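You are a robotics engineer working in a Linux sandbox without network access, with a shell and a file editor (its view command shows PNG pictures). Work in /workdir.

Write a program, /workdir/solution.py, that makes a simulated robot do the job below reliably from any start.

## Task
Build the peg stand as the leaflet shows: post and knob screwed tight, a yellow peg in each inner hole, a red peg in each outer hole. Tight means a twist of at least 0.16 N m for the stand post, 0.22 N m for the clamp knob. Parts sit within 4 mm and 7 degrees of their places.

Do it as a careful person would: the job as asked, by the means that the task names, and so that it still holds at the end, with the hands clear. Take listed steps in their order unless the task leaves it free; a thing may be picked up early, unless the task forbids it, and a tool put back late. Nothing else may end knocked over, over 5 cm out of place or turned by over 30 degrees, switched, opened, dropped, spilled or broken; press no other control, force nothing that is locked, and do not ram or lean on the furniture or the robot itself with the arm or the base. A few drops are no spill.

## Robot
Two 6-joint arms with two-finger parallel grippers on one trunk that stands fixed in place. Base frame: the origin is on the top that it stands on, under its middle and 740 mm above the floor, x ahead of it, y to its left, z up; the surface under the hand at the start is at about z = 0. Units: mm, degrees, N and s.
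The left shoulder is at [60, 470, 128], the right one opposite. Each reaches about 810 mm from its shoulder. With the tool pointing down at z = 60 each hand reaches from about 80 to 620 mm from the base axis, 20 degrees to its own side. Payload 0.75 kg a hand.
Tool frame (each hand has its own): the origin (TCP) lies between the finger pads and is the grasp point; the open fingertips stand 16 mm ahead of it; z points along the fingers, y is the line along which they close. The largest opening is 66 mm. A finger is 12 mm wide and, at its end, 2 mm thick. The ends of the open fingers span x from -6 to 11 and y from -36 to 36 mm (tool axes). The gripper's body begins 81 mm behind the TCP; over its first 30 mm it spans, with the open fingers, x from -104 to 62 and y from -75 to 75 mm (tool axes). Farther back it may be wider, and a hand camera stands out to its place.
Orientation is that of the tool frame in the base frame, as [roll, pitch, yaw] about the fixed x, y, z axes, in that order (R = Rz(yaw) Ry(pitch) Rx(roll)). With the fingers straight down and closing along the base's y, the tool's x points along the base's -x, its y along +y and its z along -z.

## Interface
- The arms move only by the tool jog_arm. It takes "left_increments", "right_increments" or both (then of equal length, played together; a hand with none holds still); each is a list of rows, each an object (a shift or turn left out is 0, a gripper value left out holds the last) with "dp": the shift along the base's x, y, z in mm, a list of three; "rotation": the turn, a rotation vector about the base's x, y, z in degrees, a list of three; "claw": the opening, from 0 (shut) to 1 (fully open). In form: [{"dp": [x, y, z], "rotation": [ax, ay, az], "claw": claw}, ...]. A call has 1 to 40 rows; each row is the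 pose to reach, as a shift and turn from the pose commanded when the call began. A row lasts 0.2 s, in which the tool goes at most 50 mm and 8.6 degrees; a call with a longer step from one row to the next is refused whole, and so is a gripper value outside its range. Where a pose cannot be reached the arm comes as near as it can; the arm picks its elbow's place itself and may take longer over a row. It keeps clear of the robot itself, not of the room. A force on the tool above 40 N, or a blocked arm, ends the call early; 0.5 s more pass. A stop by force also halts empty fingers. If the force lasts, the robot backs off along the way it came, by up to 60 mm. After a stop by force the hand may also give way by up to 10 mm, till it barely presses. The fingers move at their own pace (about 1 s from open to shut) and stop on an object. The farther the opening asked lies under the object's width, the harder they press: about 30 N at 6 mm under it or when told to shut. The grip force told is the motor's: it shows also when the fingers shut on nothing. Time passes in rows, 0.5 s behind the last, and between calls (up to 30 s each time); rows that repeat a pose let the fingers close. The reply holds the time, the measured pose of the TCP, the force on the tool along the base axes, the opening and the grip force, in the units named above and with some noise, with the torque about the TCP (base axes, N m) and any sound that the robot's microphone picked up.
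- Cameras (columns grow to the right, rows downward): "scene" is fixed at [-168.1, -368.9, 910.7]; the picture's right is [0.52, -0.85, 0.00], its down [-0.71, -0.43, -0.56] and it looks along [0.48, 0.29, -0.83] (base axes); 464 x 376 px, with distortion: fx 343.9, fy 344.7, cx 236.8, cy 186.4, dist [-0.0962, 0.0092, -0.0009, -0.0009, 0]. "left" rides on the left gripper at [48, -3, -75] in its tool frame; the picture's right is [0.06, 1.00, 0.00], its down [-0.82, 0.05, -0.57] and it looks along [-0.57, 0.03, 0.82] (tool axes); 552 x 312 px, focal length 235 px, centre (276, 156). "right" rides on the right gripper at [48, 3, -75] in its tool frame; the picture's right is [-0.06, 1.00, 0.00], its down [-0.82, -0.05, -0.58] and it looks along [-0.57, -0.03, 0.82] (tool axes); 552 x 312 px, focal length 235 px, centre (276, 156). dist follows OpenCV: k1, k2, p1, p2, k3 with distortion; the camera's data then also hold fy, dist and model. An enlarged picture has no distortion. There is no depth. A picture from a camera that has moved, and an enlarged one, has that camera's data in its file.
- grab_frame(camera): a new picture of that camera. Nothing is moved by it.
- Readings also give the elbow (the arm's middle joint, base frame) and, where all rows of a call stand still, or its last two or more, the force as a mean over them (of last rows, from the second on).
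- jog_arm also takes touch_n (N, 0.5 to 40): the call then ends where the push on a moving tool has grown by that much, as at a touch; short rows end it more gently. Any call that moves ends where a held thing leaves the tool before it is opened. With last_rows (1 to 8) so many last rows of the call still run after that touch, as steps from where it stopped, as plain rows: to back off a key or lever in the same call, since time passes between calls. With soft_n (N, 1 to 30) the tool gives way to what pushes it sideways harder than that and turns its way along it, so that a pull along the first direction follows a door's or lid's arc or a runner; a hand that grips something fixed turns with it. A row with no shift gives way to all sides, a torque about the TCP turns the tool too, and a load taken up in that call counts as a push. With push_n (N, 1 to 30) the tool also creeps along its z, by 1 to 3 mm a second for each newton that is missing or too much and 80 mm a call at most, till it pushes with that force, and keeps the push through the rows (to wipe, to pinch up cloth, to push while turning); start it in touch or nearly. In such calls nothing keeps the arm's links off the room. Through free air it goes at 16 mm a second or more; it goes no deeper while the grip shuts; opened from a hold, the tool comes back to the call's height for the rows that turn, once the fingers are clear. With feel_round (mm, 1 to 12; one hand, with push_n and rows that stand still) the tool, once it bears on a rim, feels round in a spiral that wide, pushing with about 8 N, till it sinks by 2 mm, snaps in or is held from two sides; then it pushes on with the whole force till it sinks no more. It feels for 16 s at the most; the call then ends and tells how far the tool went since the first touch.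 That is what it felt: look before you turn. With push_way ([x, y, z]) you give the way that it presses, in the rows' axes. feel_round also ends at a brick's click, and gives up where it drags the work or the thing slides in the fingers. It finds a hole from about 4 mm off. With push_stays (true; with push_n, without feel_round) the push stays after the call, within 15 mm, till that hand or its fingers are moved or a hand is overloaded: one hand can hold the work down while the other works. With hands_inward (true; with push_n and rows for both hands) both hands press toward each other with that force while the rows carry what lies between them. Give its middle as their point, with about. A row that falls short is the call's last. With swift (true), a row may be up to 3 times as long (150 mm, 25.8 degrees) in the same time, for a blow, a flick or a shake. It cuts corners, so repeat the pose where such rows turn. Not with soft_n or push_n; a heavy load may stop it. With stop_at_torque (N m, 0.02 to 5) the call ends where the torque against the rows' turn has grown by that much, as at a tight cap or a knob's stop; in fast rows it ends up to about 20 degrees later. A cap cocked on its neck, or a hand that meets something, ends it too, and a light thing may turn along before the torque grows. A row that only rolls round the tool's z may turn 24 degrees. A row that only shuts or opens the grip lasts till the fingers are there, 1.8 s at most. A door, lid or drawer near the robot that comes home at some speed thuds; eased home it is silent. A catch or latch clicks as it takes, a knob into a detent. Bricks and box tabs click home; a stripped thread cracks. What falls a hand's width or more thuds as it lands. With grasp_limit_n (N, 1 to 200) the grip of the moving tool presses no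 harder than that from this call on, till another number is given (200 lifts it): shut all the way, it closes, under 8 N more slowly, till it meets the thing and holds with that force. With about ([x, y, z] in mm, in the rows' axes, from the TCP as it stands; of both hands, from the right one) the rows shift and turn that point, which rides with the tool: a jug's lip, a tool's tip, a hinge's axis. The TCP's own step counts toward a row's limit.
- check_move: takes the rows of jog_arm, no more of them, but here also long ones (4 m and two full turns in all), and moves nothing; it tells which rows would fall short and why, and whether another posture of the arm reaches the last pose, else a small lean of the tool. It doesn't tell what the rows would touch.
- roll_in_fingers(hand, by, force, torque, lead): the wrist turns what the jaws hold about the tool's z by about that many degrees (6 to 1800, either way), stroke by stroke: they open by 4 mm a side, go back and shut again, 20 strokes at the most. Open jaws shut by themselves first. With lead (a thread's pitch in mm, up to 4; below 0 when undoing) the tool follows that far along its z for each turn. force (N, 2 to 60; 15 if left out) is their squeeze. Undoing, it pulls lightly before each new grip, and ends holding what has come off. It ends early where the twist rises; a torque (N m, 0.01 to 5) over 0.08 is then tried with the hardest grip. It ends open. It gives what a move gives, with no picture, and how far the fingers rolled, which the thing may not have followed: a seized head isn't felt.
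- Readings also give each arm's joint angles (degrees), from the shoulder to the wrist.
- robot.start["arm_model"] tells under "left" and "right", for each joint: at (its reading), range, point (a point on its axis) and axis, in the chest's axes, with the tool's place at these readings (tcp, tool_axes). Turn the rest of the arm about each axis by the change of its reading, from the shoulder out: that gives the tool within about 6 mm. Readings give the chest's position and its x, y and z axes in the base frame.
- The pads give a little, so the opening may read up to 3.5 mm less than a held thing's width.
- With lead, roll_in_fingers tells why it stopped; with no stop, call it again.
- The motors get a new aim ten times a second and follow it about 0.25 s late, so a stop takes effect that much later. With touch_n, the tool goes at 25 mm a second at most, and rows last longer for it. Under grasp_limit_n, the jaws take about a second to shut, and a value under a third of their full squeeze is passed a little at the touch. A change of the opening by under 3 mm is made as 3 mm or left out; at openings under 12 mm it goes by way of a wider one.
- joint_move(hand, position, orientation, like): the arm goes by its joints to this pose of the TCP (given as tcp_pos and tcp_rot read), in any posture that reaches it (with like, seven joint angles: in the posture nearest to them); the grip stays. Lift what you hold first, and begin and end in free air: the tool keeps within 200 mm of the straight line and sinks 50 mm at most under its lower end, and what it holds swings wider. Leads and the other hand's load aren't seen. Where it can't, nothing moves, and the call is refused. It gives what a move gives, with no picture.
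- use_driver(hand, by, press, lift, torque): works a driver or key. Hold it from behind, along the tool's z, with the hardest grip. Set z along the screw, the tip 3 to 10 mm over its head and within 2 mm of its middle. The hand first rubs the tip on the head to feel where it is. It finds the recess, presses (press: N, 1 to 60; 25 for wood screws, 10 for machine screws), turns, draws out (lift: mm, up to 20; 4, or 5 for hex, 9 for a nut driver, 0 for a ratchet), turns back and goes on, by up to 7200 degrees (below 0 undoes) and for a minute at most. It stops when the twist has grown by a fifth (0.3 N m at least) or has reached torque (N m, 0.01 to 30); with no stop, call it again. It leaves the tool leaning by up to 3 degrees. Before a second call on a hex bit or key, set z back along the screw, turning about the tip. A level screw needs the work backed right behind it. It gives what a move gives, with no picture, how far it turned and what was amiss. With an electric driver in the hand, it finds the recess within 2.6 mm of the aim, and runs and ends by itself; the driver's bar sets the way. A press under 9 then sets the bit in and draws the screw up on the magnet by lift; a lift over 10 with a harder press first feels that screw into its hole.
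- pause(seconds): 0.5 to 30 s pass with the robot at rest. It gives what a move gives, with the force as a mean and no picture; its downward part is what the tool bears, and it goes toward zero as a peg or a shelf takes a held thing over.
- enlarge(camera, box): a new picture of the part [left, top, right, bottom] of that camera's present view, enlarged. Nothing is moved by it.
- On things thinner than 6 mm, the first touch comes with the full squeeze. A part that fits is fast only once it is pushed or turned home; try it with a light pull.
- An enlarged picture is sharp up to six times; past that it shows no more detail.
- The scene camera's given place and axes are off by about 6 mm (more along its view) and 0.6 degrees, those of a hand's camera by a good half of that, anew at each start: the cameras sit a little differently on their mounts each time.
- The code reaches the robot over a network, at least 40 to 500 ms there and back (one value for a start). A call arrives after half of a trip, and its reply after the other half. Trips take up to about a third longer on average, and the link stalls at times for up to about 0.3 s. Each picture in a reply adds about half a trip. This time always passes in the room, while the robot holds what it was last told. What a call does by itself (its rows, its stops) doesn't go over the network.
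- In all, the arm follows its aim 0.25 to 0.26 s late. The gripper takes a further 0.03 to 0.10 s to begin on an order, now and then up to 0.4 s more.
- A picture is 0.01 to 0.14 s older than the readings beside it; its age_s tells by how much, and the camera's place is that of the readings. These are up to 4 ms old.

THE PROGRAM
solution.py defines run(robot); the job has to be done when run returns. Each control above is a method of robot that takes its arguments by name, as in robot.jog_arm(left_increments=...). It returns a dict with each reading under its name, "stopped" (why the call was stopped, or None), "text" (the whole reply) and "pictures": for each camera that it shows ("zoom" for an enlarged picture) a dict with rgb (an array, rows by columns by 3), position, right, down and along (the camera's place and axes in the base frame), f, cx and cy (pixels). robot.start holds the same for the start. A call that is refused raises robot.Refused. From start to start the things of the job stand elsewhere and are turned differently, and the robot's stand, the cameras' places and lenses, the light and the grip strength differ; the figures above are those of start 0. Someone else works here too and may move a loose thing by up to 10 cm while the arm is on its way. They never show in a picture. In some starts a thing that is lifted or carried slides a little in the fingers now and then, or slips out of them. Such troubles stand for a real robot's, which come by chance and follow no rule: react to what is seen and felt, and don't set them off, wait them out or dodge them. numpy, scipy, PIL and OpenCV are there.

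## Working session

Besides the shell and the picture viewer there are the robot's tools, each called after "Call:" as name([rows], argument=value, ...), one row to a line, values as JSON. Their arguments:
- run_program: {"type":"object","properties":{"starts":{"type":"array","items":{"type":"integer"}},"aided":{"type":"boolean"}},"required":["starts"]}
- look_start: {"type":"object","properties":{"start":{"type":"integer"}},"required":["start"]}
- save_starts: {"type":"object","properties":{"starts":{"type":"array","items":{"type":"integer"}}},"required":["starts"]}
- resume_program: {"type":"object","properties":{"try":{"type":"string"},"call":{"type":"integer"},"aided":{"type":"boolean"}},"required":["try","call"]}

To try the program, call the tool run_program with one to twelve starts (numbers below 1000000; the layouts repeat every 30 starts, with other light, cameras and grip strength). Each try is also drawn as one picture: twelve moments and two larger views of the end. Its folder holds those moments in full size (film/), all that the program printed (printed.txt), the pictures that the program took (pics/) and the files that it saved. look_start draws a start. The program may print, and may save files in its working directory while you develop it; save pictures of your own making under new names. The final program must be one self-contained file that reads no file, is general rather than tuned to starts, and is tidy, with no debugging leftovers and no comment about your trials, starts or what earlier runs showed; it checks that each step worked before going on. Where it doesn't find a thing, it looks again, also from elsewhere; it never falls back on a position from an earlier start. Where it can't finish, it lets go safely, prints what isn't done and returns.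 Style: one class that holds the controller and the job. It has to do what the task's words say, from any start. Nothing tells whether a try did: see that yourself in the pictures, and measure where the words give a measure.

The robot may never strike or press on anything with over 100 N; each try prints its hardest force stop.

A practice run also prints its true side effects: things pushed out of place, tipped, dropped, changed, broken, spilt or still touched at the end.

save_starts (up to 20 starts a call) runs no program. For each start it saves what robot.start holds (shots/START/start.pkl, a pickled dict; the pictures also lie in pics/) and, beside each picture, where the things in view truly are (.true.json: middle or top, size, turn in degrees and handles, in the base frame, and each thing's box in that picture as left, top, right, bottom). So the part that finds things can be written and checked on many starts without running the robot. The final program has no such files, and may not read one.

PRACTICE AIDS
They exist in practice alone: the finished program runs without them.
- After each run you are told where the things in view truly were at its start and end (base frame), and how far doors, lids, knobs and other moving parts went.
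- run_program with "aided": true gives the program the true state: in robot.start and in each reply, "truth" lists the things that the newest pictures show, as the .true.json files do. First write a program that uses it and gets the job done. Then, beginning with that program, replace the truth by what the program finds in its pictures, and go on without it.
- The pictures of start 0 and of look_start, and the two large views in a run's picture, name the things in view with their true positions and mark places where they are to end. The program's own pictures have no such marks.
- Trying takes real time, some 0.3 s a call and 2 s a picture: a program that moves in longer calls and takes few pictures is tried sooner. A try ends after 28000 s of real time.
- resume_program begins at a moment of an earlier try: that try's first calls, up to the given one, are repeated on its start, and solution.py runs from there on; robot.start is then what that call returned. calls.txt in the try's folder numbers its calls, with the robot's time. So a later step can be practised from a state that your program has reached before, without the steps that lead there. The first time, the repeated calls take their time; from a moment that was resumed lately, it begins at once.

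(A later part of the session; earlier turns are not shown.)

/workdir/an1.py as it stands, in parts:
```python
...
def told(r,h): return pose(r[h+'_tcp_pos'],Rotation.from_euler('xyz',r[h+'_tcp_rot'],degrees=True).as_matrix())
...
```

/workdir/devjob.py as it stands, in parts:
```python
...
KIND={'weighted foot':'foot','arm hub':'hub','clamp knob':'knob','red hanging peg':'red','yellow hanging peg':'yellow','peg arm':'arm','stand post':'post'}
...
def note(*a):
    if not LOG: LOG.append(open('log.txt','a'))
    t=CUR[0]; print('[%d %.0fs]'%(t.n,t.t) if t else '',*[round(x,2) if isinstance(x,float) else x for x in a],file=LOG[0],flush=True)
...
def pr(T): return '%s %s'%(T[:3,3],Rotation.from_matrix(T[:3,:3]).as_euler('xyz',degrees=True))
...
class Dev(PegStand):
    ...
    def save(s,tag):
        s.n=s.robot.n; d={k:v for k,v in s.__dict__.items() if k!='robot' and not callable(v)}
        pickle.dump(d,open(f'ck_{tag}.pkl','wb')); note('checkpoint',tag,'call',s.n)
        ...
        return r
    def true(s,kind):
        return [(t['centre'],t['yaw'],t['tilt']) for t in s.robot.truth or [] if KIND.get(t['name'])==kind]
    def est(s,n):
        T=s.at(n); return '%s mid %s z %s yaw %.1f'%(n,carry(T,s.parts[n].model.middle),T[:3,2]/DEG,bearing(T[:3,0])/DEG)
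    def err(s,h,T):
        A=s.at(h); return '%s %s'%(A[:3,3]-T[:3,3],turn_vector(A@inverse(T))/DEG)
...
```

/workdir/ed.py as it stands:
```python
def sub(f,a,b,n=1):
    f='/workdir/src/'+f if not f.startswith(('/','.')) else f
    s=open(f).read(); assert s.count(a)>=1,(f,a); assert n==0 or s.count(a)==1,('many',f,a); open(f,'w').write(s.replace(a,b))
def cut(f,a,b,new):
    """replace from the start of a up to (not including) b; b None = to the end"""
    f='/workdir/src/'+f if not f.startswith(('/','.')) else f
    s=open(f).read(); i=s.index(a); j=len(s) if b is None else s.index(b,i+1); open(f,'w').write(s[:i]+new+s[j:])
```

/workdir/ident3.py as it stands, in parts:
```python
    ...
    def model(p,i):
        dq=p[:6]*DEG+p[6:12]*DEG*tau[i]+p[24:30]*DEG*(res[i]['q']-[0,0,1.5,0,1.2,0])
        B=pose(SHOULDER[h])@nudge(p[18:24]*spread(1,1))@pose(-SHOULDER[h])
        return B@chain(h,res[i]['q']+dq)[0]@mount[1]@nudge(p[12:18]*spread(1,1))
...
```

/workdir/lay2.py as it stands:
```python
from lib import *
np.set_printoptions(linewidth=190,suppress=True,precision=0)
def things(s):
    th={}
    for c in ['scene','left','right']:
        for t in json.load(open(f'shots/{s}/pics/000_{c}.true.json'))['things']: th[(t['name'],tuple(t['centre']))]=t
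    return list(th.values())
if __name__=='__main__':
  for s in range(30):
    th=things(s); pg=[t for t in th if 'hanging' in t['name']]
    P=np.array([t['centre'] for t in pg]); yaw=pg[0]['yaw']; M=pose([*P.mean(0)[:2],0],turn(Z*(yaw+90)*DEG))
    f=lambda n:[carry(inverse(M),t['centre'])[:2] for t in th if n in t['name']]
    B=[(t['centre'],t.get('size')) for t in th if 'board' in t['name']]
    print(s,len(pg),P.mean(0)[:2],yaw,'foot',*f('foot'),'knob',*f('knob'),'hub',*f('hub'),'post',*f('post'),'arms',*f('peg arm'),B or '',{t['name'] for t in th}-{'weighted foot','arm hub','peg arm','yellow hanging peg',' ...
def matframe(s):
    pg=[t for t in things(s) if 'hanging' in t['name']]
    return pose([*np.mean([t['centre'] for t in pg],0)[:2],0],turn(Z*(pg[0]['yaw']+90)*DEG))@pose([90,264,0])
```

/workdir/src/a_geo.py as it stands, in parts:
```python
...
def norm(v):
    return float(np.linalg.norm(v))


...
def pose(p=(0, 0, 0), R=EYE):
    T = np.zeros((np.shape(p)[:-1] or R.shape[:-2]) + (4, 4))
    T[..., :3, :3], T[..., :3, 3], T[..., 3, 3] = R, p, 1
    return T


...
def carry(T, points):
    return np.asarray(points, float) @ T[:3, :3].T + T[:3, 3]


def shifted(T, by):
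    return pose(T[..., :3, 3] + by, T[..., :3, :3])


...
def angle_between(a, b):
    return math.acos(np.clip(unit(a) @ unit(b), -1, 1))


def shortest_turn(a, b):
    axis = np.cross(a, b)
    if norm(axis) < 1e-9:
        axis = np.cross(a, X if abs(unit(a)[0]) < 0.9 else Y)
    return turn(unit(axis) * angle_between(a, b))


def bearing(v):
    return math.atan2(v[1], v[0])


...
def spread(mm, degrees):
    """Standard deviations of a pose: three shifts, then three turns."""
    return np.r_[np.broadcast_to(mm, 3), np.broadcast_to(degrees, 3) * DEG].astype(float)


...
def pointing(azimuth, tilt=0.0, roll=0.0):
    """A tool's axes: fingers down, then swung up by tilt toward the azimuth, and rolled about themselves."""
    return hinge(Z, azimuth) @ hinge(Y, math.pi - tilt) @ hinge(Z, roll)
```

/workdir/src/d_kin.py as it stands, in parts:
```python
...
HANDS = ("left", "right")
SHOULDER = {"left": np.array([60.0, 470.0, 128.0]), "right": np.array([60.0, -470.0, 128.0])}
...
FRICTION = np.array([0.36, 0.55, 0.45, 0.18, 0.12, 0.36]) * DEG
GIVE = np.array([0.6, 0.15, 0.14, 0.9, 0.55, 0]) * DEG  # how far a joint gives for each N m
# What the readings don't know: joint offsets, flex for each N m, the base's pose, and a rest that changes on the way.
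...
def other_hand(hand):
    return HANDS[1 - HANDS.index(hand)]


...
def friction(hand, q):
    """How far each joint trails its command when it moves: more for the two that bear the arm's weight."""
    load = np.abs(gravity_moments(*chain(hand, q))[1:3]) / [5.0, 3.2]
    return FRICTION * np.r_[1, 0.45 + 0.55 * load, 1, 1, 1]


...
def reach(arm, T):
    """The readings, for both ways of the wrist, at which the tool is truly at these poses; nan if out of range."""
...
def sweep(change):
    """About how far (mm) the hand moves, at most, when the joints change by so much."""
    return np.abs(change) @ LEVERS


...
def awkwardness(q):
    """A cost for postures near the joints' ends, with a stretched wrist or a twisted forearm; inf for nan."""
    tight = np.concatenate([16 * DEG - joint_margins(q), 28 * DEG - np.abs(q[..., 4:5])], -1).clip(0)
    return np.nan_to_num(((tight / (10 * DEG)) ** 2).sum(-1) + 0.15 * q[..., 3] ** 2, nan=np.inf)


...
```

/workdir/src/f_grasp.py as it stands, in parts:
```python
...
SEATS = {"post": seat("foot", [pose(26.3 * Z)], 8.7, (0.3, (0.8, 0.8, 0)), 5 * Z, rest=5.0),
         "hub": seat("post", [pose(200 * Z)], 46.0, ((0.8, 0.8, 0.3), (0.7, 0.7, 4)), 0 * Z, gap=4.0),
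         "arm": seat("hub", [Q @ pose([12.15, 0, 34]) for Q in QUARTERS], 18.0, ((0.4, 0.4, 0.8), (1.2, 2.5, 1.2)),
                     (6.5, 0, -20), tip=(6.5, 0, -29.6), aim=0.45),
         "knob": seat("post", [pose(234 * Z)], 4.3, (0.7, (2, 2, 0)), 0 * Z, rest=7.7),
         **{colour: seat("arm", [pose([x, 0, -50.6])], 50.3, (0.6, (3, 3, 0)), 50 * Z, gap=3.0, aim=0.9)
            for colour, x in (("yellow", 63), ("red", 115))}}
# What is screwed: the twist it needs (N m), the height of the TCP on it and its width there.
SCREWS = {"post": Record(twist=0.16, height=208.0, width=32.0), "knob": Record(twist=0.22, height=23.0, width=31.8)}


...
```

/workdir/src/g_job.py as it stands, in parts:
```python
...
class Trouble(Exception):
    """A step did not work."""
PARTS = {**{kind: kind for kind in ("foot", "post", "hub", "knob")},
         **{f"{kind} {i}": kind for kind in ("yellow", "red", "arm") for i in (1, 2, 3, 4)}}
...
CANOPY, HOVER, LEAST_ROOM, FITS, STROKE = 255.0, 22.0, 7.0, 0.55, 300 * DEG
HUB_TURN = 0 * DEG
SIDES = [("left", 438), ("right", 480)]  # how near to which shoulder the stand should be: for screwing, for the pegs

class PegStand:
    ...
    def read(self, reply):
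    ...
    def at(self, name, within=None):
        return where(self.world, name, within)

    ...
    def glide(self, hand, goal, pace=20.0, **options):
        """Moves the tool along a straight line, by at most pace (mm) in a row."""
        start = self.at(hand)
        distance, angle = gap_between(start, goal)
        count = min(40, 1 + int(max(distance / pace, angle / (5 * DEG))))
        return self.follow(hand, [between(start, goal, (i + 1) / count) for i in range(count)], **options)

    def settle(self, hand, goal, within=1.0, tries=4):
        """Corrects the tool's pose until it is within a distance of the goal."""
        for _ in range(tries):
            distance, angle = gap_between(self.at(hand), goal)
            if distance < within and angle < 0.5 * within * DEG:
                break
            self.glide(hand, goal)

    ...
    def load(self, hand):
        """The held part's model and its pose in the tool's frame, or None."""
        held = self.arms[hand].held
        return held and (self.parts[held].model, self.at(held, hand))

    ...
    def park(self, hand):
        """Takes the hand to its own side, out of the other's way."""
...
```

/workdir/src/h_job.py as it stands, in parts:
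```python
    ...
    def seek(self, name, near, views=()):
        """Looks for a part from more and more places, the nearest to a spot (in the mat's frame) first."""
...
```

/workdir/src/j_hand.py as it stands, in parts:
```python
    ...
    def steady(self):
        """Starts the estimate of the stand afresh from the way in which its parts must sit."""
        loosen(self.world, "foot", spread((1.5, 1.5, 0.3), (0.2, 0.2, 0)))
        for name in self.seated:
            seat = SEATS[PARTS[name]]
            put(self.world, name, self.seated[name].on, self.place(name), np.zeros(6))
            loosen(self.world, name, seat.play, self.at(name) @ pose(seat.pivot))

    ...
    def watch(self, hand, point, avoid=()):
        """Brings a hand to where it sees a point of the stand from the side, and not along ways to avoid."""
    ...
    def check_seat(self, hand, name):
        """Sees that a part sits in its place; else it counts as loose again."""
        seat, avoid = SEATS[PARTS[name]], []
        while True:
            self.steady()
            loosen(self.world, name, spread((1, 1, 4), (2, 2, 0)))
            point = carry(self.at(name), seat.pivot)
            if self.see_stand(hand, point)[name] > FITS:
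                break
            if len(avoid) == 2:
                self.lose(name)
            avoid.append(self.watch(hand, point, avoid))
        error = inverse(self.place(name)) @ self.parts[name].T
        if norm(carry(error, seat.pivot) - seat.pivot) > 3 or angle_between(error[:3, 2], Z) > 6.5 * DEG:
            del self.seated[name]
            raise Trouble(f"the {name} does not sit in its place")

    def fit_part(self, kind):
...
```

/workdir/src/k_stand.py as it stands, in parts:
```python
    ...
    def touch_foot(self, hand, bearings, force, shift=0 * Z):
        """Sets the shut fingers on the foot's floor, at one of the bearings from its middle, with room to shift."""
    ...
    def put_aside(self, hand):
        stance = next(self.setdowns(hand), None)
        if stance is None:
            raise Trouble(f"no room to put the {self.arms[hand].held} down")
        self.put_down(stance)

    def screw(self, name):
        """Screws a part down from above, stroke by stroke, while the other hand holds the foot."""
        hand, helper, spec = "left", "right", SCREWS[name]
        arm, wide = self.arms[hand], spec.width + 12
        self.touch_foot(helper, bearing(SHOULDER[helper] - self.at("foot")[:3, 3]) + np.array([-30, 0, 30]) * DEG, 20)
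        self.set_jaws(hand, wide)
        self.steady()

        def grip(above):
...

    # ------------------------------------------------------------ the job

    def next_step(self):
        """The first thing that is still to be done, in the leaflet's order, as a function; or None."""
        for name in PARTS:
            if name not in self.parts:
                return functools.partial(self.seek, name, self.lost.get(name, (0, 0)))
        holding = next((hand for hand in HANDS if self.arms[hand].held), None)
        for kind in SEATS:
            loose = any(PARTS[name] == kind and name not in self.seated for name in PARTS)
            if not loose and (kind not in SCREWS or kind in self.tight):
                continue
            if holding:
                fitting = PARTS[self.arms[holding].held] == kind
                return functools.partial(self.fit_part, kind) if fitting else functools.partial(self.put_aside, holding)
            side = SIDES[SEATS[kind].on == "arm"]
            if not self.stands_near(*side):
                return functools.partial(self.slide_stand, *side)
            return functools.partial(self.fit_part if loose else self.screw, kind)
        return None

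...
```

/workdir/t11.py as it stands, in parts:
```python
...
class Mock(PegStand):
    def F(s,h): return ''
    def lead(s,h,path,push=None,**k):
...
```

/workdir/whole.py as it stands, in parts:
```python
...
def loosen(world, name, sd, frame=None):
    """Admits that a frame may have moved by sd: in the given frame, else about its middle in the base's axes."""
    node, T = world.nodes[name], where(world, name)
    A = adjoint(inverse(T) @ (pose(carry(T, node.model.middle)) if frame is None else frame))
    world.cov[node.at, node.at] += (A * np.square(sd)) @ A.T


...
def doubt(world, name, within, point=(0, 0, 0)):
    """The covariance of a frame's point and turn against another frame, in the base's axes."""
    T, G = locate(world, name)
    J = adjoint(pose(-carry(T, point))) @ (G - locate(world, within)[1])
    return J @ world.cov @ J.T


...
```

```bash
cd /workdir && cat t7.py rp.py replay.py | head -120; ls runs | tail -3; ls runs/* | head -30; python - <<'E'
import json,glob
f=sorted(glob.glob('/workdir/shots/0/*.true.json')+glob.glob('/workdir/shots/0/pics/*scene.true.json'))[0]
d=json.load(open(f)); print(f); 
for t in (d if isinstance(d,list) else d['things']): print(t)
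E
```

```text
from rp import *
from devjob import restore
for f in sorted(glob.glob('runs/%s_*/ck_survey.pkl'%sys.argv[1])):
    s=int(f.split('start')[1].split('/')[0]); j=PegStand.__new__(PegStand); restore(j,f); M=truemat(s); bad=[]
    for n in j.parts:
        kind=PARTS[n]; T=M@j.at(n,'mat'); c=carry(T,SHAPES[kind].middle); tr=[x for x in things(s%30) if KIND.get(x['name'])==kind]
        x=min(tr,key=lambda x:norm(x['centre']-c)); e=norm(x['centre']-c); dt=angle_between(T[:3,2],Z)/DEG-x['tilt']
        if e>5 or abs(dt)>5: bad.append('%s %.0fmm %.0fdeg'%(n,e,dt))
    print(s,j.n,set(PARTS)-set(j.parts) or '',bad or '', 'mat err',(j.mat[:3,3]-M[:3,3]))
    os.system(f'cp {f} v/state{s%30}.pkl')
from lay2 import *
from geom import guesses
KIND={'weighted foot':'foot','arm hub':'hub','clamp knob':'knob','red hanging peg':'red','yellow hanging peg':'yellow','peg arm':'arm','stand post':'post'}
RUNS={int(f.split('start')[1].split('/')[0]):f for f in sorted(glob.glob('/workdir/runs/*/survey.pkl'))}
def truemat(s):
    pg=[t for t in things(s%30) if 'hanging' in t['name']]; P=np.array([t['centre'][:2] for t in pg],float); M=matframe(s%30)
    L=carry(inverse(M),np.c_[P,np.zeros(8)])[:,:2]; N=np.c_[np.where(L[:,0]>-90,-57.5,-122.5),(np.round((L[:,1]+189)/50)*50-189)]
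    a,b=N-N.mean(0),P-P.mean(0); yaw=math.atan2((a[:,0]*b[:,1]-a[:,1]*b[:,0]).sum(),(a*b).sum())
    return pose([*P.mean(0),0],turn(Z*yaw))@pose([90,264,0])
class Stub:
    def __init__(s,start): s.start=start
    def enlarge(s,**k): return {'pictures':{'zoom':s.pic}}
def calibrate(s,show=None):
    start,ev=pickle.load(open(RUNS[s],'rb')); r=Stub(start); j=PegStand(r); views=[]; first=True
    for e in ev:
        if e[0]=='read': j.read(e[1]); continue
        r.pic=e[2]; v=j.picture(e[1])
        if e[0]=='scene': put(j.world,'mat',None,find_mat(v,v.told,pose([380,0,0]),200,np.arange(-30,31)*DEG),spread((20,20,.3),(.05,.05,1.5))); continue
        if e[0]=='wide': j.orient(v,90,9); continue
        if e[0]=='szoom' and first: j.orient(v,60,2); first=False
        j.match(v); views.append(v)
        if show is not None:
            im=draw(v,None)
            for x in v.sights: draw(v,x.edges,im)
            show.append((v,im))
    j.map_room(); return j,views
"""offline replay of a run's readings and pictures through the present code"""
from devjob import *
import devjob
from PIL import Image
def loadall(f):
    out=[]
    with open(f,'rb') as fh:
        while True:
            try: out.append(pickle.load(fh))
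            except EOFError: return out
class End(BaseException): pass
class Replay:
    replay=True
    class Refused(Exception): pass
    def __init__(s,folder):
        st=int(folder.split('start')[1].strip('/')); f=folder+'/start.pkl'
        s.start=pickle.load(open(f if os.path.exists(f) else f'/workdir/shots/{st}/start.pkl','rb'))
        s.calls={c[0]:c for c in loadall(folder+'/calls.pkl')}; s.pics=sorted(glob.glob(folder+'/pics/*_zoom.png'),key=lambda f:int(os.path.basename(f).split('_')[0]))
        s.n=min(s.calls)-1 if min(s.calls)>3 else 0; s.last=s.start; s.job=None
    def step(s):
        if s.n+1 in s.calls: s.n+=1; s.last={**s.calls[s.n][3],'text':''}
        if s.job: s.job.robot.n=s.n
        return s.last
    def jog_arm(s,**k): return s.step()
    joint_move=pause=jog_arm
    def enlarge(s,**k):
        while s.n+1 in s.calls: s.job.read(s.step())
        if not s.pics: raise End
        s.n+=1; s.job.robot.n=s.n; f=s.pics.pop(0); p=json.load(open(f[:-3]+'json')); p['rgb']=np.array(Image.open(f).convert('RGB'))
        return {'pictures':{'zoom':p},'text':'','time_s':s.last['time_s']}
class Again(Dev):
    def travel(s,h,goal):
        r=s.robot.r
        while r.n+1 in r.calls:
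            c=r.calls[r.n+1]; k=c[2]; mine=k.get('hand')==h or (h+'_increments' in k and 'claw' not in k[h+'_increments'][0])
            if not mine: break
            s.read(r.step())
            if np.abs(s.arms[h].q-goal).max()<2*DEG: break
def again(folder,state=None,cls=Again):
    folder=os.path.abspath(folder); d='/tmp/re/'+os.path.basename(folder); os.system(f'rm -rf {d}; mkdir -p {d}'); os.chdir(d); LOG.clear()
    r=Replay(folder); j=cls(r,state); r.job=j; return j
025_start51
025_start52
025_start54
runs/003_start0:
calls.txt
film
film.png
pics
printed.txt
solution.py

runs/004_start0:
calls.txt
film
film.png
log.pkl
pics
printed.txt
solution.py

runs/005_start0:
calls.txt
film
film.png
log.pkl
pics
printed.txt
solution.py

runs/005_start10:
calls.txt
film
film.png
/workdir/shots/0/pics/000_scene.true.json
{'name': 'weighted foot', 'centre': [201.0, -35.0, 28.0], 'size': [170.0, 170.0, 40.0], 'yaw': 25.0, 'tilt': 0, 'foot_top_z': [8.0, 48.0], 'box': [173, 189, 231, 243]}
{'name': 'arm hub', 'centre': [485.0, -194.0, 25.0], 'size': [58.0, 58.0, 34.0], 'yaw': 166.0, 'tilt': 0, 'foot_top_z': [8.0, 42.0], 'box': [285, 163, 303, 180]}
{'name': 'peg arm', 'centre': [205.0, 163.0, 10.0], 'size': [133.0, 27.0, 30.0], 'yaw': -53.0, 'tilt': 5, 'foot_top_z': [-10.0, 30.0], 'box': [130, 180, 173, 192]}
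{'name': 'yellow hanging peg', 'centre': [211.0, -197.0, 46.0], 'size': [25.0, 25.0, 76.0], 'yaw': -96.0, 'tilt': 0, 'foot_top_z': [8.0, 84.0], 'box': [248, 225, 257, 237]}
{'name': 'red hanging peg', 'centre': [200.0, -296.0, 46.0], 'size': [25.0, 25.0, 76.0], 'yaw': -96.0, 'tilt': 0, 'foot_top_z': [8.0, 84.0], 'box': [279, 246, 289, 257]}
{'name': 'peg arm', 'centre': [311.0, 236.0, 27.0], 'size': [133.0, 27.0, 30.0], 'yaw': -96.0, 'tilt': 0, 'foot_top_z': [12.0, 42.0], 'box': [138, 139, 171, 163]}
{'name': 'yellow hanging peg', 'centre': [270.0, -254.0, 46.0], 'size': [25.0, 25.0, 76.0], 'yaw': -96.0, 'tilt': 0, 'foot_top_z': [8.0, 84.0], 'box': [277, 218, 287, 230]}
{'name': 'red hanging peg', 'centre': [206.0, -246.0, 46.0], 'size': [25.0, 25.0, 76.0], 'yaw': -96.0, 'tilt': 0, 'foot_top_z': [8.0, 84.0], 'box': [264, 235, 274, 247]}
{'name': 'peg arm', 'centre': [370.0, 230.0, 27.0], 'size': [133.0, 27.0, 30.0], 'yaw': -96.0, 'tilt': 0, 'foot_top_z': [12.0, 42.0], 'box': [150, 128, 183, 151]}
{'name': 'yellow hanging peg', 'centre': [259.0, -353.0, 46.0], 'size': [25.0, 25.0, 76.0], 'yaw': -96.0, 'tilt': 0, 'foot_top_z': [8.0, 84.0], 'box': [308, 238, 319, 250]}
{'name': 'red hanging peg', 'centre': [276.0, -204.0, 46.0], 'size': [25.0, 25.0, 76.0], 'yaw': -96.0, 'tilt': 0, 'foot_top_z': [8.0, 84.0], 'box': [262, 208, 272, 220]}
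{'name': 'peg arm', 'centre': [431.0, 296.0, 17.0], 'size': [133.0, 27.0, 30.0], 'yaw': 85.0, 'tilt': 13, 'foot_top_z': [-12.0, 47.0], 'box': [147, 114, 178, 134]}
{'name': 'yellow hanging peg', 'centre': [194.0, -346.0, 46.0], 'size': [25.0, 25.0, 76.0], 'yaw': -96.0, 'tilt': 0, 'foot_top_z': [8.0, 84.0], 'box': [295, 257, 305, 269]}
{'name': 'red hanging peg', 'centre': [265.0, -303.0, 46.0], 'size': [25.0, 25.0, 76.0], 'yaw': -96.0, 'tilt': 0, 'foot_top_z': [8.0, 84.0], 'box': [292, 228, 302, 239]}
{'name': 'stand post', 'centre': [412.0, -165.0, 22.0], 'size': [32.0, 32.0, 246.0], 'yaw': -158.0, 'tilt': 89, 'foot_top_z': [3.0, 41.0], 'box': [268, 152, 283, 217]}
{'name': 'clamp knob', 'centre': [381.0, -296.0, 18.0], 'size': [48.0, 46.0, 20.0], 'yaw': -96.0, 'tilt': 0, 'foot_top_z': [8.0, 28.0], 'box': [300, 204, 317, 219]}
```

```bash
cd /workdir && cat > e1.py <<'E'
from ed import *
cut('k_stand.py','    def screw(self','    # ------------------------------------------------------------ the job','''    def twist(self, hand):
        """The torque (N m) that the tool exerts about its own axis, less the last joint's friction."""
        return abs(self.arms[hand].torque @ self.arms[hand].told[:3, 2]) - ROLL_FRICTION

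    def over_head(self, hand, name, above):
        """The tool's pose, rolled as it is, along a screw's axis and so far above its head."""
        R = self.at(hand)[:3, :3]
        return pose(carry(self.at(name), (SCREWS[name].height + above) * Z), shortest_turn(R[:, 2], -self.at("foot")[:3, 2]) @ R)

    def stroke(self, hand, name):
        """Takes a screw's head lightly and turns it once as far as the wrist goes; tells whether it is tight."""
        arm, spec = self.arms[hand], SCREWS[name]
        loosen(self.world, name, spread(0.5, (0.3, 0.3, 0)))
        self.look(hand, name)
        self.settle(hand, self.over_head(hand, name, 0), 0.9, 3)
        self.set_jaws(hand, 0, 12)
        if abs(arm.opening + 1 - spec.width) > 3.5:
            raise Trouble(f"the {name} is not rightly between the fingers")
        start = arm.q[5]
        snug = self.roll(hand, STROKE / 2 - start, 15 * DEG, push=-3 * Z, stop_at_torque=0.12)["stopped"]
        self.parts[name].T = self.parts[name].T @ pose((start - arm.q[5]) / (2 * math.pi) * spec.pitch * Z)
        if not snug:
            return False
        self.set_jaws(hand, 0)
        twists = [0.0]
        while max(twists) < 1.5 * spec.twist and len(twists) < 12 and arm.q[5] < 163 * DEG:
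            self.roll(hand, 6 * DEG, 2 * DEG, push=-3 * Z)
            twists.append(self.twist(hand))
        return max(twists) > (1.5 if len(twists) < 12 else 1.2) * spec.twist

    def screw(self, name):
        """Screws a part down from above, stroke by stroke, while the other hand holds the foot."""
        hand, helper, wide = "left", "right", SCREWS[name].width + 14
        self.touch_foot(helper, bearing(SHOULDER[helper] - self.at("foot")[:3, 3]) + np.array([-30, 0, 30]) * DEG, 20)
        try:
            self.set_jaws(hand, wide)
            self.steady()
            centre = carry(self.at(name), (SCREWS[name].height + 50) * Z)
            leaning = pose(centre, pointing(bearing(centre - SHOULDER[hand]), np.arange(0, 25, 8) * DEG))
            start = next((q for q in reach(self.arms[hand], leaning)[:, 0] if awkwardness(q) < 2), None)
            if start is None:
                raise Trouble(f"the {name} is out of reach")
            self.travel(hand, np.r_[start[:5], -STROKE / 2])
            self.look(hand, name)
            self.glide(hand, self.over_head(hand, name, 20))
            for _ in range(SCREWS[name].strokes):
                if self.stroke(hand, name):
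                    self.tight.add(name)
                    break
                self.set_jaws(hand, wide)
                self.roll(hand, -STROKE / 2 - self.arms[hand].q[5], 22 * DEG)
        finally:
            self.set_jaws(hand, wide)
            self.glide(hand, shifted(self.at(hand), 25 * Z), pace=6)
            self.glide(helper, shifted(self.at(helper), 20 * Z), pace=6)
            self.glide(helper, self.at(helper) @ pose(-35 * Z))
        self.park(hand)
        self.watch(helper, carry(self.at(name), SEATS[name].pivot))
        self.check_seat(helper, name)
        if name not in self.tight:
            del self.seated[name]
            raise Trouble(f"the {name} does not get tight")

''')
sub('f_grasp.py','''# What is screwed: the twist it needs (N m), the height of the TCP on it and its width there.
SCREWS = {"post": Record(twist=0.16, height=208.0, width=32.0), "knob": Record(twist=0.22, height=23.0, width=31.8)}
''','''# What is screwed: the twist it needs (N m), the height of the TCP on it, its width there, its pitch, the most strokes.
SCREWS = {"post": Record(twist=0.16, height=208.0, width=32.0, pitch=1.25, strokes=9),
          "knob": Record(twist=0.22, height=23.0, width=31.8, pitch=1.0, strokes=15)}
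''')
sub('d_kin.py','''GIVE = np''','''ROLL_FRICTION = 0.09  # N m
GIVE = np''')
sub('j_hand.py','''            del self.seated[name]
            raise Trouble(f"the {name} does not sit''','''            del self.seated[name]
            self.tight.discard(name)
            raise Trouble(f"the {name} does not sit''')
s=open('src/k_stand.py').read()+'''
    def work(self):
        """Does step after step, and gives up only after many of them have failed."""
        failures, step = 0, self.survey
        while step and failures < MOST_FAILURES:
            try:
                step()
            except (Trouble, self.robot.Refused) as trouble:
                print(f"Trying again: {trouble}.")
                failures += 1
                self.recover()
            step = self.next_step()
        for hand in HANDS:
            with contextlib.suppress(Trouble, self.robot.Refused):
                if self.arms[hand].held:
                    self.put_aside(hand)
                self.park(hand)
        undone = [f"{name} not in its place" for name in PARTS if name != "foot" and name not in self.seated]
        undone += [f"{name} not tight" for name in SCREWS if name not in self.tight]
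        print("Not done: " + ", ".join(undone) if undone else "The peg stand is built.")


def run(robot):
    PegStand(robot).work()
'''
open('src/k_stand.py','w').write(s)
sub('g_job.py','''HUB_TURN = 0 * DEG
''','''HUB_TURN, MOST_FAILURES = 0 * DEG, 25
''')
sub('h_job.py','''        for name in PARTS:
            if name not in self.parts:
                self.seek(name, (-150, 170) if PARTS[name] == "arm" else (0, -150), views)
        self.floor = 0.0
''','''        try:
            for name in PARTS:
                if name not in self.parts:
                    self.seek(name, (-150, 170) if PARTS[name] == "arm" else (0, -150), views)
        finally:
            self.floor = 0.0
''')
cut('./devjob.py','    def true(s,kind):','    def est(s,n)','''    def terr(s,n):
        """estimate less truth"""
        if n not in s.parts: return ''
        c=carry(s.at(n),s.parts[n].model.middle); tr=[t for t in s.robot.truth or [] if KIND.get(t['name'])==PARTS[n]]
        if not tr: return '%s at %s'%(n,c)
        t=min(tr,key=lambda t:norm(t['centre']-c))
        return '%s true %s tilt %s yaw %.0f err %s dtilt %.1f'%(n,np.array(t['centre']),t['tilt'],t['yaw'],c-t['centre'],angle_between(s.at(n)[:3,2],Z)/DEG-t['tilt'])
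''')
open('devjob.py','a').write('''    def glide(s,h,goal,*a,**k):
        d=goal[:3,3]-s.at(h)[:3,3]; r=super().glide(h,goal,*a,**k); note('   glide',h[0],d,'err',s.err(h,goal),'F',s.arms[h].force,'push' if 'push' in k else ''); return r
    def roll(s,h,*a,**k):
        r=super().roll(h,*a,**k); note('   roll',h[0],'%.0f'%(s.arms[h].q[5]/DEG),'twist %.2f'%s.twist(h),'F',s.arms[h].force,'open',s.arms[h].opening); return r
    def set_jaws(s,h,o,*a):
        r=super().set_jaws(h,o,*a); note('   jaws',h[0],o,'->',s.arms[h].opening,r[h+'_gripper_force']); return r
    def travel(s,h,g):
        n=s.robot.n; t=time.process_time(); super().travel(h,g); note('   travel',h[0],traceback.extract_stack()[-2].name,g/DEG,'calls',s.robot.n-n,'miss %.1f'%sweep(g-s.arms[h].q),'cpu %.1f'%(time.process_time()-t))
    def look(s,h,n,*a):
        r=super().look(h,n,*a); note('    ',s.terr(n)); return r
    def see_stand(s,h,p):
        r=super().see_stand(h,p); n=s.arms[other_hand(h)].held or list(s.seated)[-1]; note('    ',s.terr(n))
        so=getattr(s,'socket',None)
        if so and so.on in s.parts and n in s.parts:
            T=inverse(so.T)@s.at(n,so.on); tip=SEATS[PARTS[n]].tip
            note('    ',s.terr(so.on),'| tip',carry(T,tip)-tip,'lean',T[:2,2]/DEG,'sd',np.sqrt(np.diag(doubt(s.world,n,so.on,tip))[:3]))
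        return r
    def pick(s,n,st):
        note('PICK',n,st.hand,'cost %.1f'%st.cost,'w',st.hold.width,'T',st.hold.T[:3,3],'tilt %.0f'%(st.hold.tilt/DEG)); super().pick(n,st); note('  picked, slip',s.err(st.hand,s.at(n)@st.hold.T))
    def insert(s,st,so):
        s.socket=so; note('INSERT',s.arms[st.hand].held,st.hand,so.on,so.index,'cost %.1f'%st.cost); super().insert(st,so)
    def put_down(s,st): note('PUT DOWN',st.hand,pr(inverse(s.mat)@st.frame)); super().put_down(st)
    def next_step(s):
        s.steps=getattr(s,'steps',0)+1; s.save('%02d'%s.steps); st=super().next_step()
        if st: note('STEP',st.func.__name__,st.args)
        if getattr(s,'fails',0)>=getattr(lib,'STOP_FAILS',99) or (st and getattr(lib,'STOP_AT',None) in [(st.func.__name__,st.args[0])]): raise Stop
        return st
    def recover(s):
        e=sys.exc_info()[1]; s.fails=getattr(s,'fails',0)+1
        note('TROUBLE',e,[f.name for f in traceback.extract_tb(e.__traceback__)][1:]); super().recover()
class Stop(BaseException): pass
def go(robot,state=None):
    j=Dev(robot,state)
    if state: j.survey=lambda:0; j.fails=0
    try: j.work()
    except Stop: print('stopped')
    except Exception: note('CRASH',traceback.format_exc()); print('CRASH',traceback.format_exc()[-400:])
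''')
E
python e1.py; cat > solution.py <<'E'
import sys; sys.path.insert(0,'/workdir')
import devjob, lib
def run(robot):
    lib.STOP_FAILS=3; lib.STOP_AT=('fit_part','arm')
    devjob.go(robot)
E
export OMP_NUM_THREADS=1; sed -i "s/def F(s,h): return ''/def twist(s,h): return 1.0/" t11.py; python t11.py 1; python -c "import devjob"
```

```text
1 slide Pr0.6(t90) >0.0 screw Hl0.4(t20 w58) >0.1 . . . . Kr0.0(t40 w32) >0.1 screw slide . . . . . . . . | sim 1165 pics 159 cpu 26
```

Call:
run_program(starts=[60,61,64,68,72,73,77,82], aided=true)

```text
start 60: the program ran to its end; ended at 86 s after 36 calls; force stops 0; side effects: none; picture: runs/027_start60/film.png
truly, at the start (base frame, mm): weighted foot middle [201.0, -35.0, 28.0], turned 25.0 degrees; arm hub middle [485.0, -194.0, 25.0], turned 166.0 degrees; peg arm middle [205.0, 163.0, 10.0], turned -53.0 degrees; yellow hanging peg middle [211.0, -197.0, 46.0], turned -96.0 degrees; red hanging peg middle [200.0, -296.0, 46.0], turned -96.0 degrees; peg arm middle [311.0, 236.0, 27.0], turned -96.0 degrees; yellow hanging peg middle [270.0, -254.0, 46.0], turned -96.0 degrees; red hanging peg middle [206.0, -246.0, 46.0], turned -96.0 degrees; peg arm middle [370.0, 230.0, 27.0], turned -96.0 degrees; yellow hanging peg middle [259.0, -353.0, 46.0], turned -96.0 degrees; red hanging peg middle [276.0, -204.0, 46.0], turned -96.0 degrees; peg arm middle [431.0, 296.0, 17.0], turned 85.0 degrees; yellow hanging peg middle [194.0, -346.0, 46.0], turned -96.0 degrees; red hanging peg middle [265.0, -303.0, 46.0], turned -96.0 degrees; stand post middle [412.0, -165.0, 22.0], turned -158.0 degrees; clamp knob middle [381.0, -296.0, 18.0], turned -96.0 degrees
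truly, at the end (base frame, mm): weighted foot middle [201.0, -35.0, 28.0], turned 25.0 degrees; arm hub middle [485.0, -194.0, 25.0], turned 166.0 degrees; peg arm middle [205.0, 163.0, 10.0], turned -53.0 degrees; yellow hanging peg middle [211.0, -197.0, 46.0], turned -96.0 degrees; red hanging peg middle [200.0, -296.0, 46.0], turned -96.0 degrees; peg arm middle [311.0, 236.0, 27.0], turned -96.0 degrees; yellow hanging peg middle [270.0, -254.0, 46.0], turned -96.0 degrees; red hanging peg middle [206.0, -246.0, 46.0], turned -96.0 degrees; peg arm middle [370.0, 230.0, 27.0], turned -96.0 degrees; yellow hanging peg middle [259.0, -353.0, 46.0], turned -96.0 degrees; red hanging peg middle [276.0, -204.0, 46.0], turned -96.0 degrees; peg arm middle [431.0, 296.0, 17.0], turned 85.0 degrees; yellow hanging peg middle [194.0, -346.0, 46.0], turned -96.0 degrees; red hanging peg middle [265.0, -303.0, 46.0], turned -96.0 degrees; stand post middle [412.0, -165.0, 22.0], turned -158.0 degrees; clamp knob middle [381.0, -296.0, 18.0], turned -96.0 degrees
Trying again: the arm 4 lies otherwise than planned.
Trying again: the arm 4 lies otherwise than planned.
Trying again: the arm 4 lies otherwise than planned.
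stopped

start 61: the program ran to its end; ended at 240 s after 129 calls; force stops 0; side effects: none; picture: runs/027_start61/film.png
truly, at the start (base frame, mm): weighted foot middle [199.0, -18.0, 28.0], turned -123.0 degrees; arm hub middle [455.0, -13.0, 25.0], turned -59.0 degrees; peg arm middle [273.0, 253.0, 27.0], turned -100.0 degrees; yellow hanging peg middle [208.0, -184.0, 46.0], turned -100.0 degrees; red hanging peg middle [191.0, -282.0, 46.0], turned -100.0 degrees; peg arm middle [332.0, 243.0, 27.0], turned -100.0 degrees; yellow hanging peg middle [264.0, -244.0, 46.0], turned -100.0 degrees; red hanging peg middle [199.0, -233.0, 46.0], turned -100.0 degrees; peg arm middle [391.0, 233.0, 27.0], turned -100.0 degrees; yellow hanging peg middle [247.0, -343.0, 46.0], turned -100.0 degrees; red hanging peg middle [272.0, -195.0, 46.0], turned -100.0 degrees; peg arm middle [508.0, 306.0, 14.0], turned 30.0 degrees; yellow hanging peg middle [183.0, -332.0, 46.0], turned -100.0 degrees; red hanging peg middle [255.0, -293.0, 46.0], turned -100.0 degrees; stand post middle [498.0, -140.0, 19.0], turned 92.0 degrees; clamp knob middle [372.0, -293.0, 18.0], turned -100.0 degrees
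truly, at the end (base frame, mm): weighted foot middle [262.0, 75.0, 28.0], turned -126.0 degrees; arm hub middle [457.0, -11.0, 25.0], turned -59.0 degrees; peg arm middle [274.0, 255.0, 27.0], turned -100.0 degrees; yellow hanging peg middle [209.0, -182.0, 46.0], turned -100.0 degrees; red hanging peg middle [192.0, -280.0, 46.0], turned -100.0 degrees; peg arm middle [333.0, 245.0, 27.0], turned -100.0 degrees; yellow hanging peg middle [264.0, -242.0, 46.0], turned -100.0 degrees; red hanging peg middle [200.0, -231.0, 46.0], turned -100.0 degrees; peg arm middle [392.0, 235.0, 27.0], turned -100.0 degrees; yellow hanging peg middle [247.0, -340.0, 46.0], turned -100.0 degrees; red hanging peg middle [273.0, -193.0, 46.0], turned -100.0 degrees; peg arm middle [510.0, 308.0, 14.0], turned 30.0 degrees; yellow hanging peg middle [183.0, -329.0, 46.0], turned -100.0 degrees; red hanging peg middle [256.0, -291.0, 46.0], turned -100.0 degrees; stand post middle [262.0, 75.0, 161.0], turned -124.0 degrees; clamp knob middle [373.0, -291.0, 18.0], turned -100.0 degrees
Trying again: the foot was not where it had been.
Trying again: the foot was not where it had been.
Trying again: row 1 steps farther than a row can; nothing moved.
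stopped

start 64: the program ran to its end; ended at 269 s after 186 calls; force stops 0; side effects: drip post is still touched; picture: runs/027_start64/film.png
truly, at the start (base frame, mm): weighted foot middle [250.0, 10.0, 28.0], turned -13.0 degrees; arm hub middle [385.0, -78.0, 25.0], turned -171.0 degrees; peg arm middle [206.0, 201.0, 21.0], turned -163.0 degrees; yellow hanging peg middle [200.0, -200.0, 46.0], turned -99.0 degrees; red hanging peg middle [183.0, -299.0, 46.0], turned -99.0 degrees; peg arm middle [249.0, 310.0, 11.0], turned -154.0 degrees; yellow hanging peg middle [256.0, -260.0, 46.0], turned -99.0 degrees; red hanging peg middle [192.0, -250.0, 46.0], turned -99.0 degrees; peg arm middle [381.0, 217.0, 27.0], turned -99.0 degrees; yellow hanging peg middle [239.0, -359.0, 46.0], turned -99.0 degrees; red hanging peg middle [264.0, -211.0, 46.0], turned -99.0 degrees; peg arm middle [494.0, 261.0, 25.0], turned -155.0 degrees; yellow hanging peg middle [175.0, -348.0, 46.0], turned -99.0 degrees; red hanging peg middle [248.0, -310.0, 46.0], turned -99.0 degrees; stand post middle [320.0, -213.0, 22.0], turned -179.0 degrees; clamp knob middle [364.0, -309.0, 18.0], turned -99.0 degrees
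truly, at the end (base frame, mm): weighted foot middle [258.0, 71.0, 28.0], turned -11.0 degrees; arm hub middle [385.0, -77.0, 25.0], turned -171.0 degrees; peg arm middle [206.0, 202.0, 21.0], turned -162.0 degrees; yellow hanging peg middle [200.0, -199.0, 46.0], turned -99.0 degrees; red hanging peg middle [184.0, -297.0, 46.0], turned -99.0 degrees; peg arm middle [250.0, 312.0, 11.0], turned -154.0 degrees; yellow hanging peg middle [256.0, -259.0, 46.0], turned -99.0 degrees; red hanging peg middle [192.0, -248.0, 46.0], turned -99.0 degrees; peg arm middle [381.0, 218.0, 27.0], turned -99.0 degrees; yellow hanging peg middle [239.0, -357.0, 46.0], turned -99.0 degrees; red hanging peg middle [264.0, -209.0, 46.0], turned -99.0 degrees; peg arm middle [494.0, 262.0, 25.0], turned -155.0 degrees; yellow hanging peg middle [175.0, -347.0, 46.0], turned -99.0 degrees; red hanging peg middle [248.0, -308.0, 46.0], turned -99.0 degrees; stand post middle [263.0, 81.0, 187.0], turned 106.0 degrees; clamp knob middle [364.0, -307.0, 18.0], turned -99.0 degrees
Trying again: the post is not where it was.
Trying again: the post does not go in.
Trying again: the post does not go in.
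stopped

start 68: the program ran to its end; ended at 126 s after 64 calls; force stops 0; side effects: none; picture: runs/027_start68/film.png
truly, at the start (base frame, mm): weighted foot middle [174.0, 10.0, 28.0], turned -73.0 degrees; arm hub middle [437.0, 44.0, 25.0], turned 147.0 degrees; peg arm middle [237.0, 340.0, 26.0], turned -85.0 degrees; yellow hanging peg middle [227.0, -151.0, 46.0], turned -90.0 degrees; red hanging peg middle [227.0, -251.0, 46.0], turned -90.0 degrees; peg arm middle [337.0, 391.0, 15.0], turned 1.0 degrees; yellow hanging peg middle [292.0, -201.0, 46.0], turned -90.0 degrees; red hanging peg middle [227.0, -201.0, 46.0], turned -90.0 degrees; peg arm middle [337.0, 291.0, 27.0], turned -90.0 degrees; yellow hanging peg middle [293.0, -301.0, 46.0], turned -90.0 degrees; red hanging peg middle [292.0, -151.0, 46.0], turned -90.0 degrees; peg arm middle [464.0, 313.0, 15.0], turned -90.0 degrees; yellow hanging peg middle [228.0, -301.0, 46.0], turned -90.0 degrees; red hanging peg middle [292.0, -251.0, 46.0], turned -90.0 degrees; stand post middle [474.0, -88.0, 19.0], turned -122.0 degrees; clamp knob middle [407.0, -231.0, 18.0], turned -90.0 degrees
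truly, at the end (base frame, mm): weighted foot middle [225.0, 54.0, 28.0], turned -71.0 degrees; arm hub middle [437.0, 45.0, 25.0], turned 147.0 degrees; peg arm middle [237.0, 341.0, 26.0], turned -85.0 degrees; yellow hanging peg middle [228.0, -151.0, 46.0], turned -90.0 degrees; red hanging peg middle [228.0, -251.0, 46.0], turned -90.0 degrees; peg arm middle [338.0, 392.0, 15.0], turned 1.0 degrees; yellow hanging peg middle [293.0, -201.0, 46.0], turned -90.0 degrees; red hanging peg middle [228.0, -201.0, 46.0], turned -90.0 degrees; peg arm middle [337.0, 291.0, 27.0], turned -90.0 degrees; yellow hanging peg middle [293.0, -301.0, 46.0], turned -90.0 degrees; red hanging peg middle [293.0, -151.0, 46.0], turned -90.0 degrees; peg arm middle [465.0, 314.0, 15.0], turned -90.0 degrees; yellow hanging peg middle [228.0, -301.0, 46.0], turned -90.0 degrees; red hanging peg middle [293.0, -251.0, 46.0], turned -90.0 degrees; stand post middle [474.0, -88.0, 19.0], turned -122.0 degrees; clamp knob middle [408.0, -230.0, 18.0], turned -90.0 degrees
Trying again: the foot was not where it had been.
Trying again: the foot was not where it had been.
Trying again: the foot was not where it had been.
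stopped

start 72: the program ran to its end; ended at 306 s after 158 calls; force stops 0; side effects: none; picture: runs/027_start72/film.png
truly, at the start (base frame, mm): weighted foot middle [314.0, -30.0, 28.0], turned 79.0 degrees; arm hub middle [388.0, 109.0, 25.0], turned -77.0 degrees; peg arm middle [197.0, 158.0, 10.0], turned 10.0 degrees; yellow hanging peg middle [220.0, -193.0, 46.0], turned -94.0 degrees; red hanging peg middle [213.0, -293.0, 46.0], turned -94.0 degrees; peg arm middle [203.0, 323.0, 14.0], turned -95.0 degrees; yellow hanging peg middle [281.0, -248.0, 46.0], turned -94.0 degrees; red hanging peg middle [217.0, -243.0, 46.0], turned -94.0 degrees; peg arm middle [337.0, 259.0, 27.0], turned 131.0 degrees; yellow hanging peg middle [274.0, -348.0, 46.0], turned -94.0 degrees; red hanging peg middle [285.0, -198.0, 46.0], turned -94.0 degrees; peg arm middle [461.0, 307.0, 14.0], turned -96.0 degrees; yellow hanging peg middle [209.0, -343.0, 46.0], turned -94.0 degrees; red hanging peg middle [278.0, -298.0, 46.0], turned -94.0 degrees; stand post middle [339.0, -218.0, 131.0], turned 76.0 degrees; clamp knob middle [341.0, -292.0, 18.0], turned -129.0 degrees
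truly, at the end (base frame, mm): weighted foot middle [263.0, 80.0, 28.0], turned 90.0 degrees; arm hub middle [387.0, 110.0, 25.0], turned -77.0 degrees; peg arm middle [470.0, 145.0, 15.0], turned -94.0 degrees; yellow hanging peg middle [220.0, -192.0, 46.0], turned -94.0 degrees; red hanging peg middle [212.0, -291.0, 46.0], turned -94.0 degrees; peg arm middle [203.0, 323.0, 14.0], turned -95.0 degrees; yellow hanging peg middle [281.0, -247.0, 46.0], turned -94.0 degrees; red hanging peg middle [216.0, -242.0, 46.0], turned -94.0 degrees; peg arm middle [336.0, 260.0, 27.0], turned 131.0 degrees; red hanging peg middle [285.0, -197.0, 46.0], turned -94.0 degrees; peg arm middle [460.0, 308.0, 14.0], turned -97.0 degrees; yellow hanging peg middle [208.0, -341.0, 46.0], turned -94.0 degrees; red hanging peg middle [277.0, -296.0, 46.0], turned -94.0 degrees; stand post middle [263.0, 80.0, 161.0], turned 76.0 degrees; clamp knob middle [341.0, -290.0, 18.0], turned -129.0 degrees; peg stand board middle [354.0, -12.0, 27.0], turned -94.0 degrees
Trying again: the foot was not where it had been.
Trying again: row 1 steps farther than a row can; nothing moved.
Trying again: row 1 steps farther than a row can; nothing moved.
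stopped

start 73: the program ran to its end; ended at 81 s after 41 calls; force stops 0; side effects: drip arm1 is still touched; picture: runs/027_start73/film.png
truly, at the start (base frame, mm): weighted foot middle [285.0, -38.0, 28.0], turned 75.0 degrees; arm hub middle [446.0, -16.0, 25.0], turned 14.0 degrees; peg arm middle [140.0, 253.0, 15.0], turned -90.0 degrees; yellow hanging peg middle [231.0, -196.0, 46.0], turned -88.0 degrees; red hanging peg middle [234.0, -296.0, 46.0], turned -88.0 degrees; peg arm middle [277.0, 121.0, 15.0], turned 1.0 degrees; yellow hanging peg middle [297.0, -244.0, 46.0], turned -88.0 degrees; red hanging peg middle [233.0, -246.0, 46.0], turned -88.0 degrees; peg arm middle [463.0, 286.0, 15.0], turned 129.0 degrees; yellow hanging peg middle [301.0, -344.0, 46.0], turned -88.0 degrees; red hanging peg middle [296.0, -194.0, 46.0], turned -88.0 degrees; peg arm middle [351.0, 289.0, 26.0], turned -55.0 degrees; yellow hanging peg middle [236.0, -346.0, 46.0], turned -88.0 degrees; red hanging peg middle [299.0, -294.0, 46.0], turned -88.0 degrees; stand post middle [460.0, -101.0, 21.0], turned -75.0 degrees; clamp knob middle [413.0, -270.0, 18.0], turned -88.0 degrees
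truly, at the end (base frame, mm): weighted foot middle [285.0, -38.0, 28.0], turned 75.0 degrees; arm hub middle [446.0, -16.0, 25.0], turned 14.0 degrees; peg arm middle [140.0, 253.0, 15.0], turned -90.0 degrees; yellow hanging peg middle [231.0, -196.0, 46.0], turned -88.0 degrees; red hanging peg middle [234.0, -296.0, 46.0], turned -88.0 degrees; peg arm middle [279.0, 121.0, 76.0], turned 2.0 degrees; yellow hanging peg middle [297.0, -244.0, 46.0], turned -88.0 degrees; red hanging peg middle [233.0, -246.0, 46.0], turned -88.0 degrees; peg arm middle [463.0, 286.0, 15.0], turned 129.0 degrees; yellow hanging peg middle [301.0, -344.0, 46.0], turned -88.0 degrees; red hanging peg middle [296.0, -194.0, 46.0], turned -88.0 degrees; peg arm middle [351.0, 289.0, 26.0], turned -55.0 degrees; yellow hanging peg middle [236.0, -346.0, 46.0], turned -88.0 degrees; red hanging peg middle [299.0, -294.0, 46.0], turned -88.0 degrees; stand post middle [460.0, -101.0, 21.0], turned -75.0 degrees; clamp knob middle [413.0, -270.0, 18.0], turned -88.0 degrees
Trying again: the arm 1 lies otherwise than planned.
Trying again: no room to put the arm 1 down.
Trying again: no room to put the arm 1 down.
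stopped

start 77: the program ran to its end; ended at 223 s after 147 calls; force stops 0; side effects: drip post is still touched; picture: runs/027_start77/film.png
truly, at the start (base frame, mm): weighted foot middle [234.0, 51.0, 28.0], turned -115.0 degrees; arm hub middle [536.0, -79.0, 23.0], turned -173.0 degrees; peg arm middle [220.0, 234.0, 10.0], turned -8.0 degrees; yellow hanging peg middle [233.0, -118.0, 46.0], turned -91.0 degrees; red hanging peg middle [232.0, -218.0, 46.0], turned -91.0 degrees; peg arm middle [479.0, 355.0, 15.0], turned -98.0 degrees; yellow hanging peg middle [298.0, -168.0, 46.0], turned -91.0 degrees; red hanging peg middle [233.0, -168.0, 46.0], turned -91.0 degrees; peg arm middle [304.0, 395.0, 25.0], turned -97.0 degrees; yellow hanging peg middle [297.0, -268.0, 46.0], turned -91.0 degrees; red hanging peg middle [298.0, -118.0, 46.0], turned -91.0 degrees; peg arm middle [408.0, 322.0, 27.0], turned -91.0 degrees; yellow hanging peg middle [232.0, -268.0, 46.0], turned -91.0 degrees; red hanging peg middle [297.0, -218.0, 46.0], turned -91.0 degrees; stand post middle [412.0, -67.0, 22.0], turned -45.0 degrees; clamp knob middle [412.0, -199.0, 18.0], turned -91.0 degrees
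truly, at the end (base frame, mm): weighted foot middle [239.0, 63.0, 28.0], turned -114.0 degrees; arm hub middle [536.0, -79.0, 23.0], turned -173.0 degrees; peg arm middle [220.0, 234.0, 10.0], turned -8.0 degrees; yellow hanging peg middle [233.0, -117.0, 46.0], turned -91.0 degrees; red hanging peg middle [232.0, -217.0, 46.0], turned -91.0 degrees; peg arm middle [479.0, 355.0, 15.0], turned -98.0 degrees; yellow hanging peg middle [298.0, -168.0, 46.0], turned -91.0 degrees; red hanging peg middle [233.0, -167.0, 46.0], turned -91.0 degrees; peg arm middle [304.0, 395.0, 25.0], turned -97.0 degrees; yellow hanging peg middle [297.0, -268.0, 46.0], turned -91.0 degrees; peg arm middle [408.0, 322.0, 27.0], turned -91.0 degrees; yellow hanging peg middle [232.0, -267.0, 46.0], turned -91.0 degrees; red hanging peg middle [297.0, -218.0, 46.0], turned -91.0 degrees; stand post middle [234.0, 72.0, 211.0], turned -113.0 degrees; clamp knob middle [413.0, -199.0, 18.0], turned -91.0 degrees; peg stand board middle [355.0, 71.0, 27.0], turned -91.0 degrees
Trying again: the foot was not where it had been.
Trying again: the post does not go in.
Trying again: the post does not go in.
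stopped

start 82: the program ran to its end; ended at 162 s after 80 calls; force stops 0; side effects: none; picture: runs/027_start82/film.png
truly, at the start (base frame, mm): weighted foot middle [216.0, -28.0, 28.0], turned -19.0 degrees; arm hub middle [380.0, 47.0, 25.0], turned 150.0 degrees; peg arm middle [324.0, 130.0, 15.0], turned 16.0 degrees; yellow hanging peg middle [282.0, -188.0, 46.0], turned -86.0 degrees; red hanging peg middle [288.0, -288.0, 46.0], turned -86.0 degrees; peg arm middle [247.0, 313.0, 10.0], turned -8.0 degrees; yellow hanging peg middle [350.0, -234.0, 46.0], turned -86.0 degrees; red hanging peg middle [285.0, -238.0, 46.0], turned -86.0 degrees; peg arm middle [364.0, 259.0, 27.0], turned -86.0 degrees; yellow hanging peg middle [356.0, -334.0, 46.0], turned -86.0 degrees; red hanging peg middle [347.0, -184.0, 46.0], turned -86.0 degrees; peg arm middle [424.0, 263.0, 27.0], turned -86.0 degrees; yellow hanging peg middle [291.0, -338.0, 46.0], turned -86.0 degrees; red hanging peg middle [353.0, -284.0, 46.0], turned -86.0 degrees; stand post middle [547.0, -56.0, 19.0], turned -17.0 degrees; clamp knob middle [466.0, -257.0, 18.0], turned -86.0 degrees
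truly, at the end (base frame, mm): weighted foot middle [223.0, -17.0, 28.0], turned -18.0 degrees; arm hub middle [473.0, 329.0, 25.0], turned -176.0 degrees; peg arm middle [485.0, 151.0, 15.0], turned -117.0 degrees; yellow hanging peg middle [282.0, -188.0, 46.0], turned -86.0 degrees; red hanging peg middle [288.0, -288.0, 46.0], turned -86.0 degrees; peg arm middle [247.0, 313.0, 10.0], turned -8.0 degrees; yellow hanging peg middle [350.0, -234.0, 46.0], turned -86.0 degrees; red hanging peg middle [285.0, -238.0, 46.0], turned -86.0 degrees; peg arm middle [364.0, 259.0, 27.0], turned -86.0 degrees; yellow hanging peg middle [356.0, -334.0, 46.0], turned -86.0 degrees; red hanging peg middle [347.0, -184.0, 46.0], turned -86.0 degrees; peg arm middle [424.0, 263.0, 27.0], turned -86.0 degrees; yellow hanging peg middle [291.0, -338.0, 46.0], turned -86.0 degrees; red hanging peg middle [353.0, -284.0, 46.0], turned -86.0 degrees; stand post middle [547.0, -59.0, 19.0], turned -91.0 degrees; clamp knob middle [466.0, -257.0, 18.0], turned -86.0 degrees
Trying again: the arm 2 lies otherwise than planned.
Trying again: the arm 2 lies otherwise than planned.
Trying again: the foot was not where it had been.
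stopped
```

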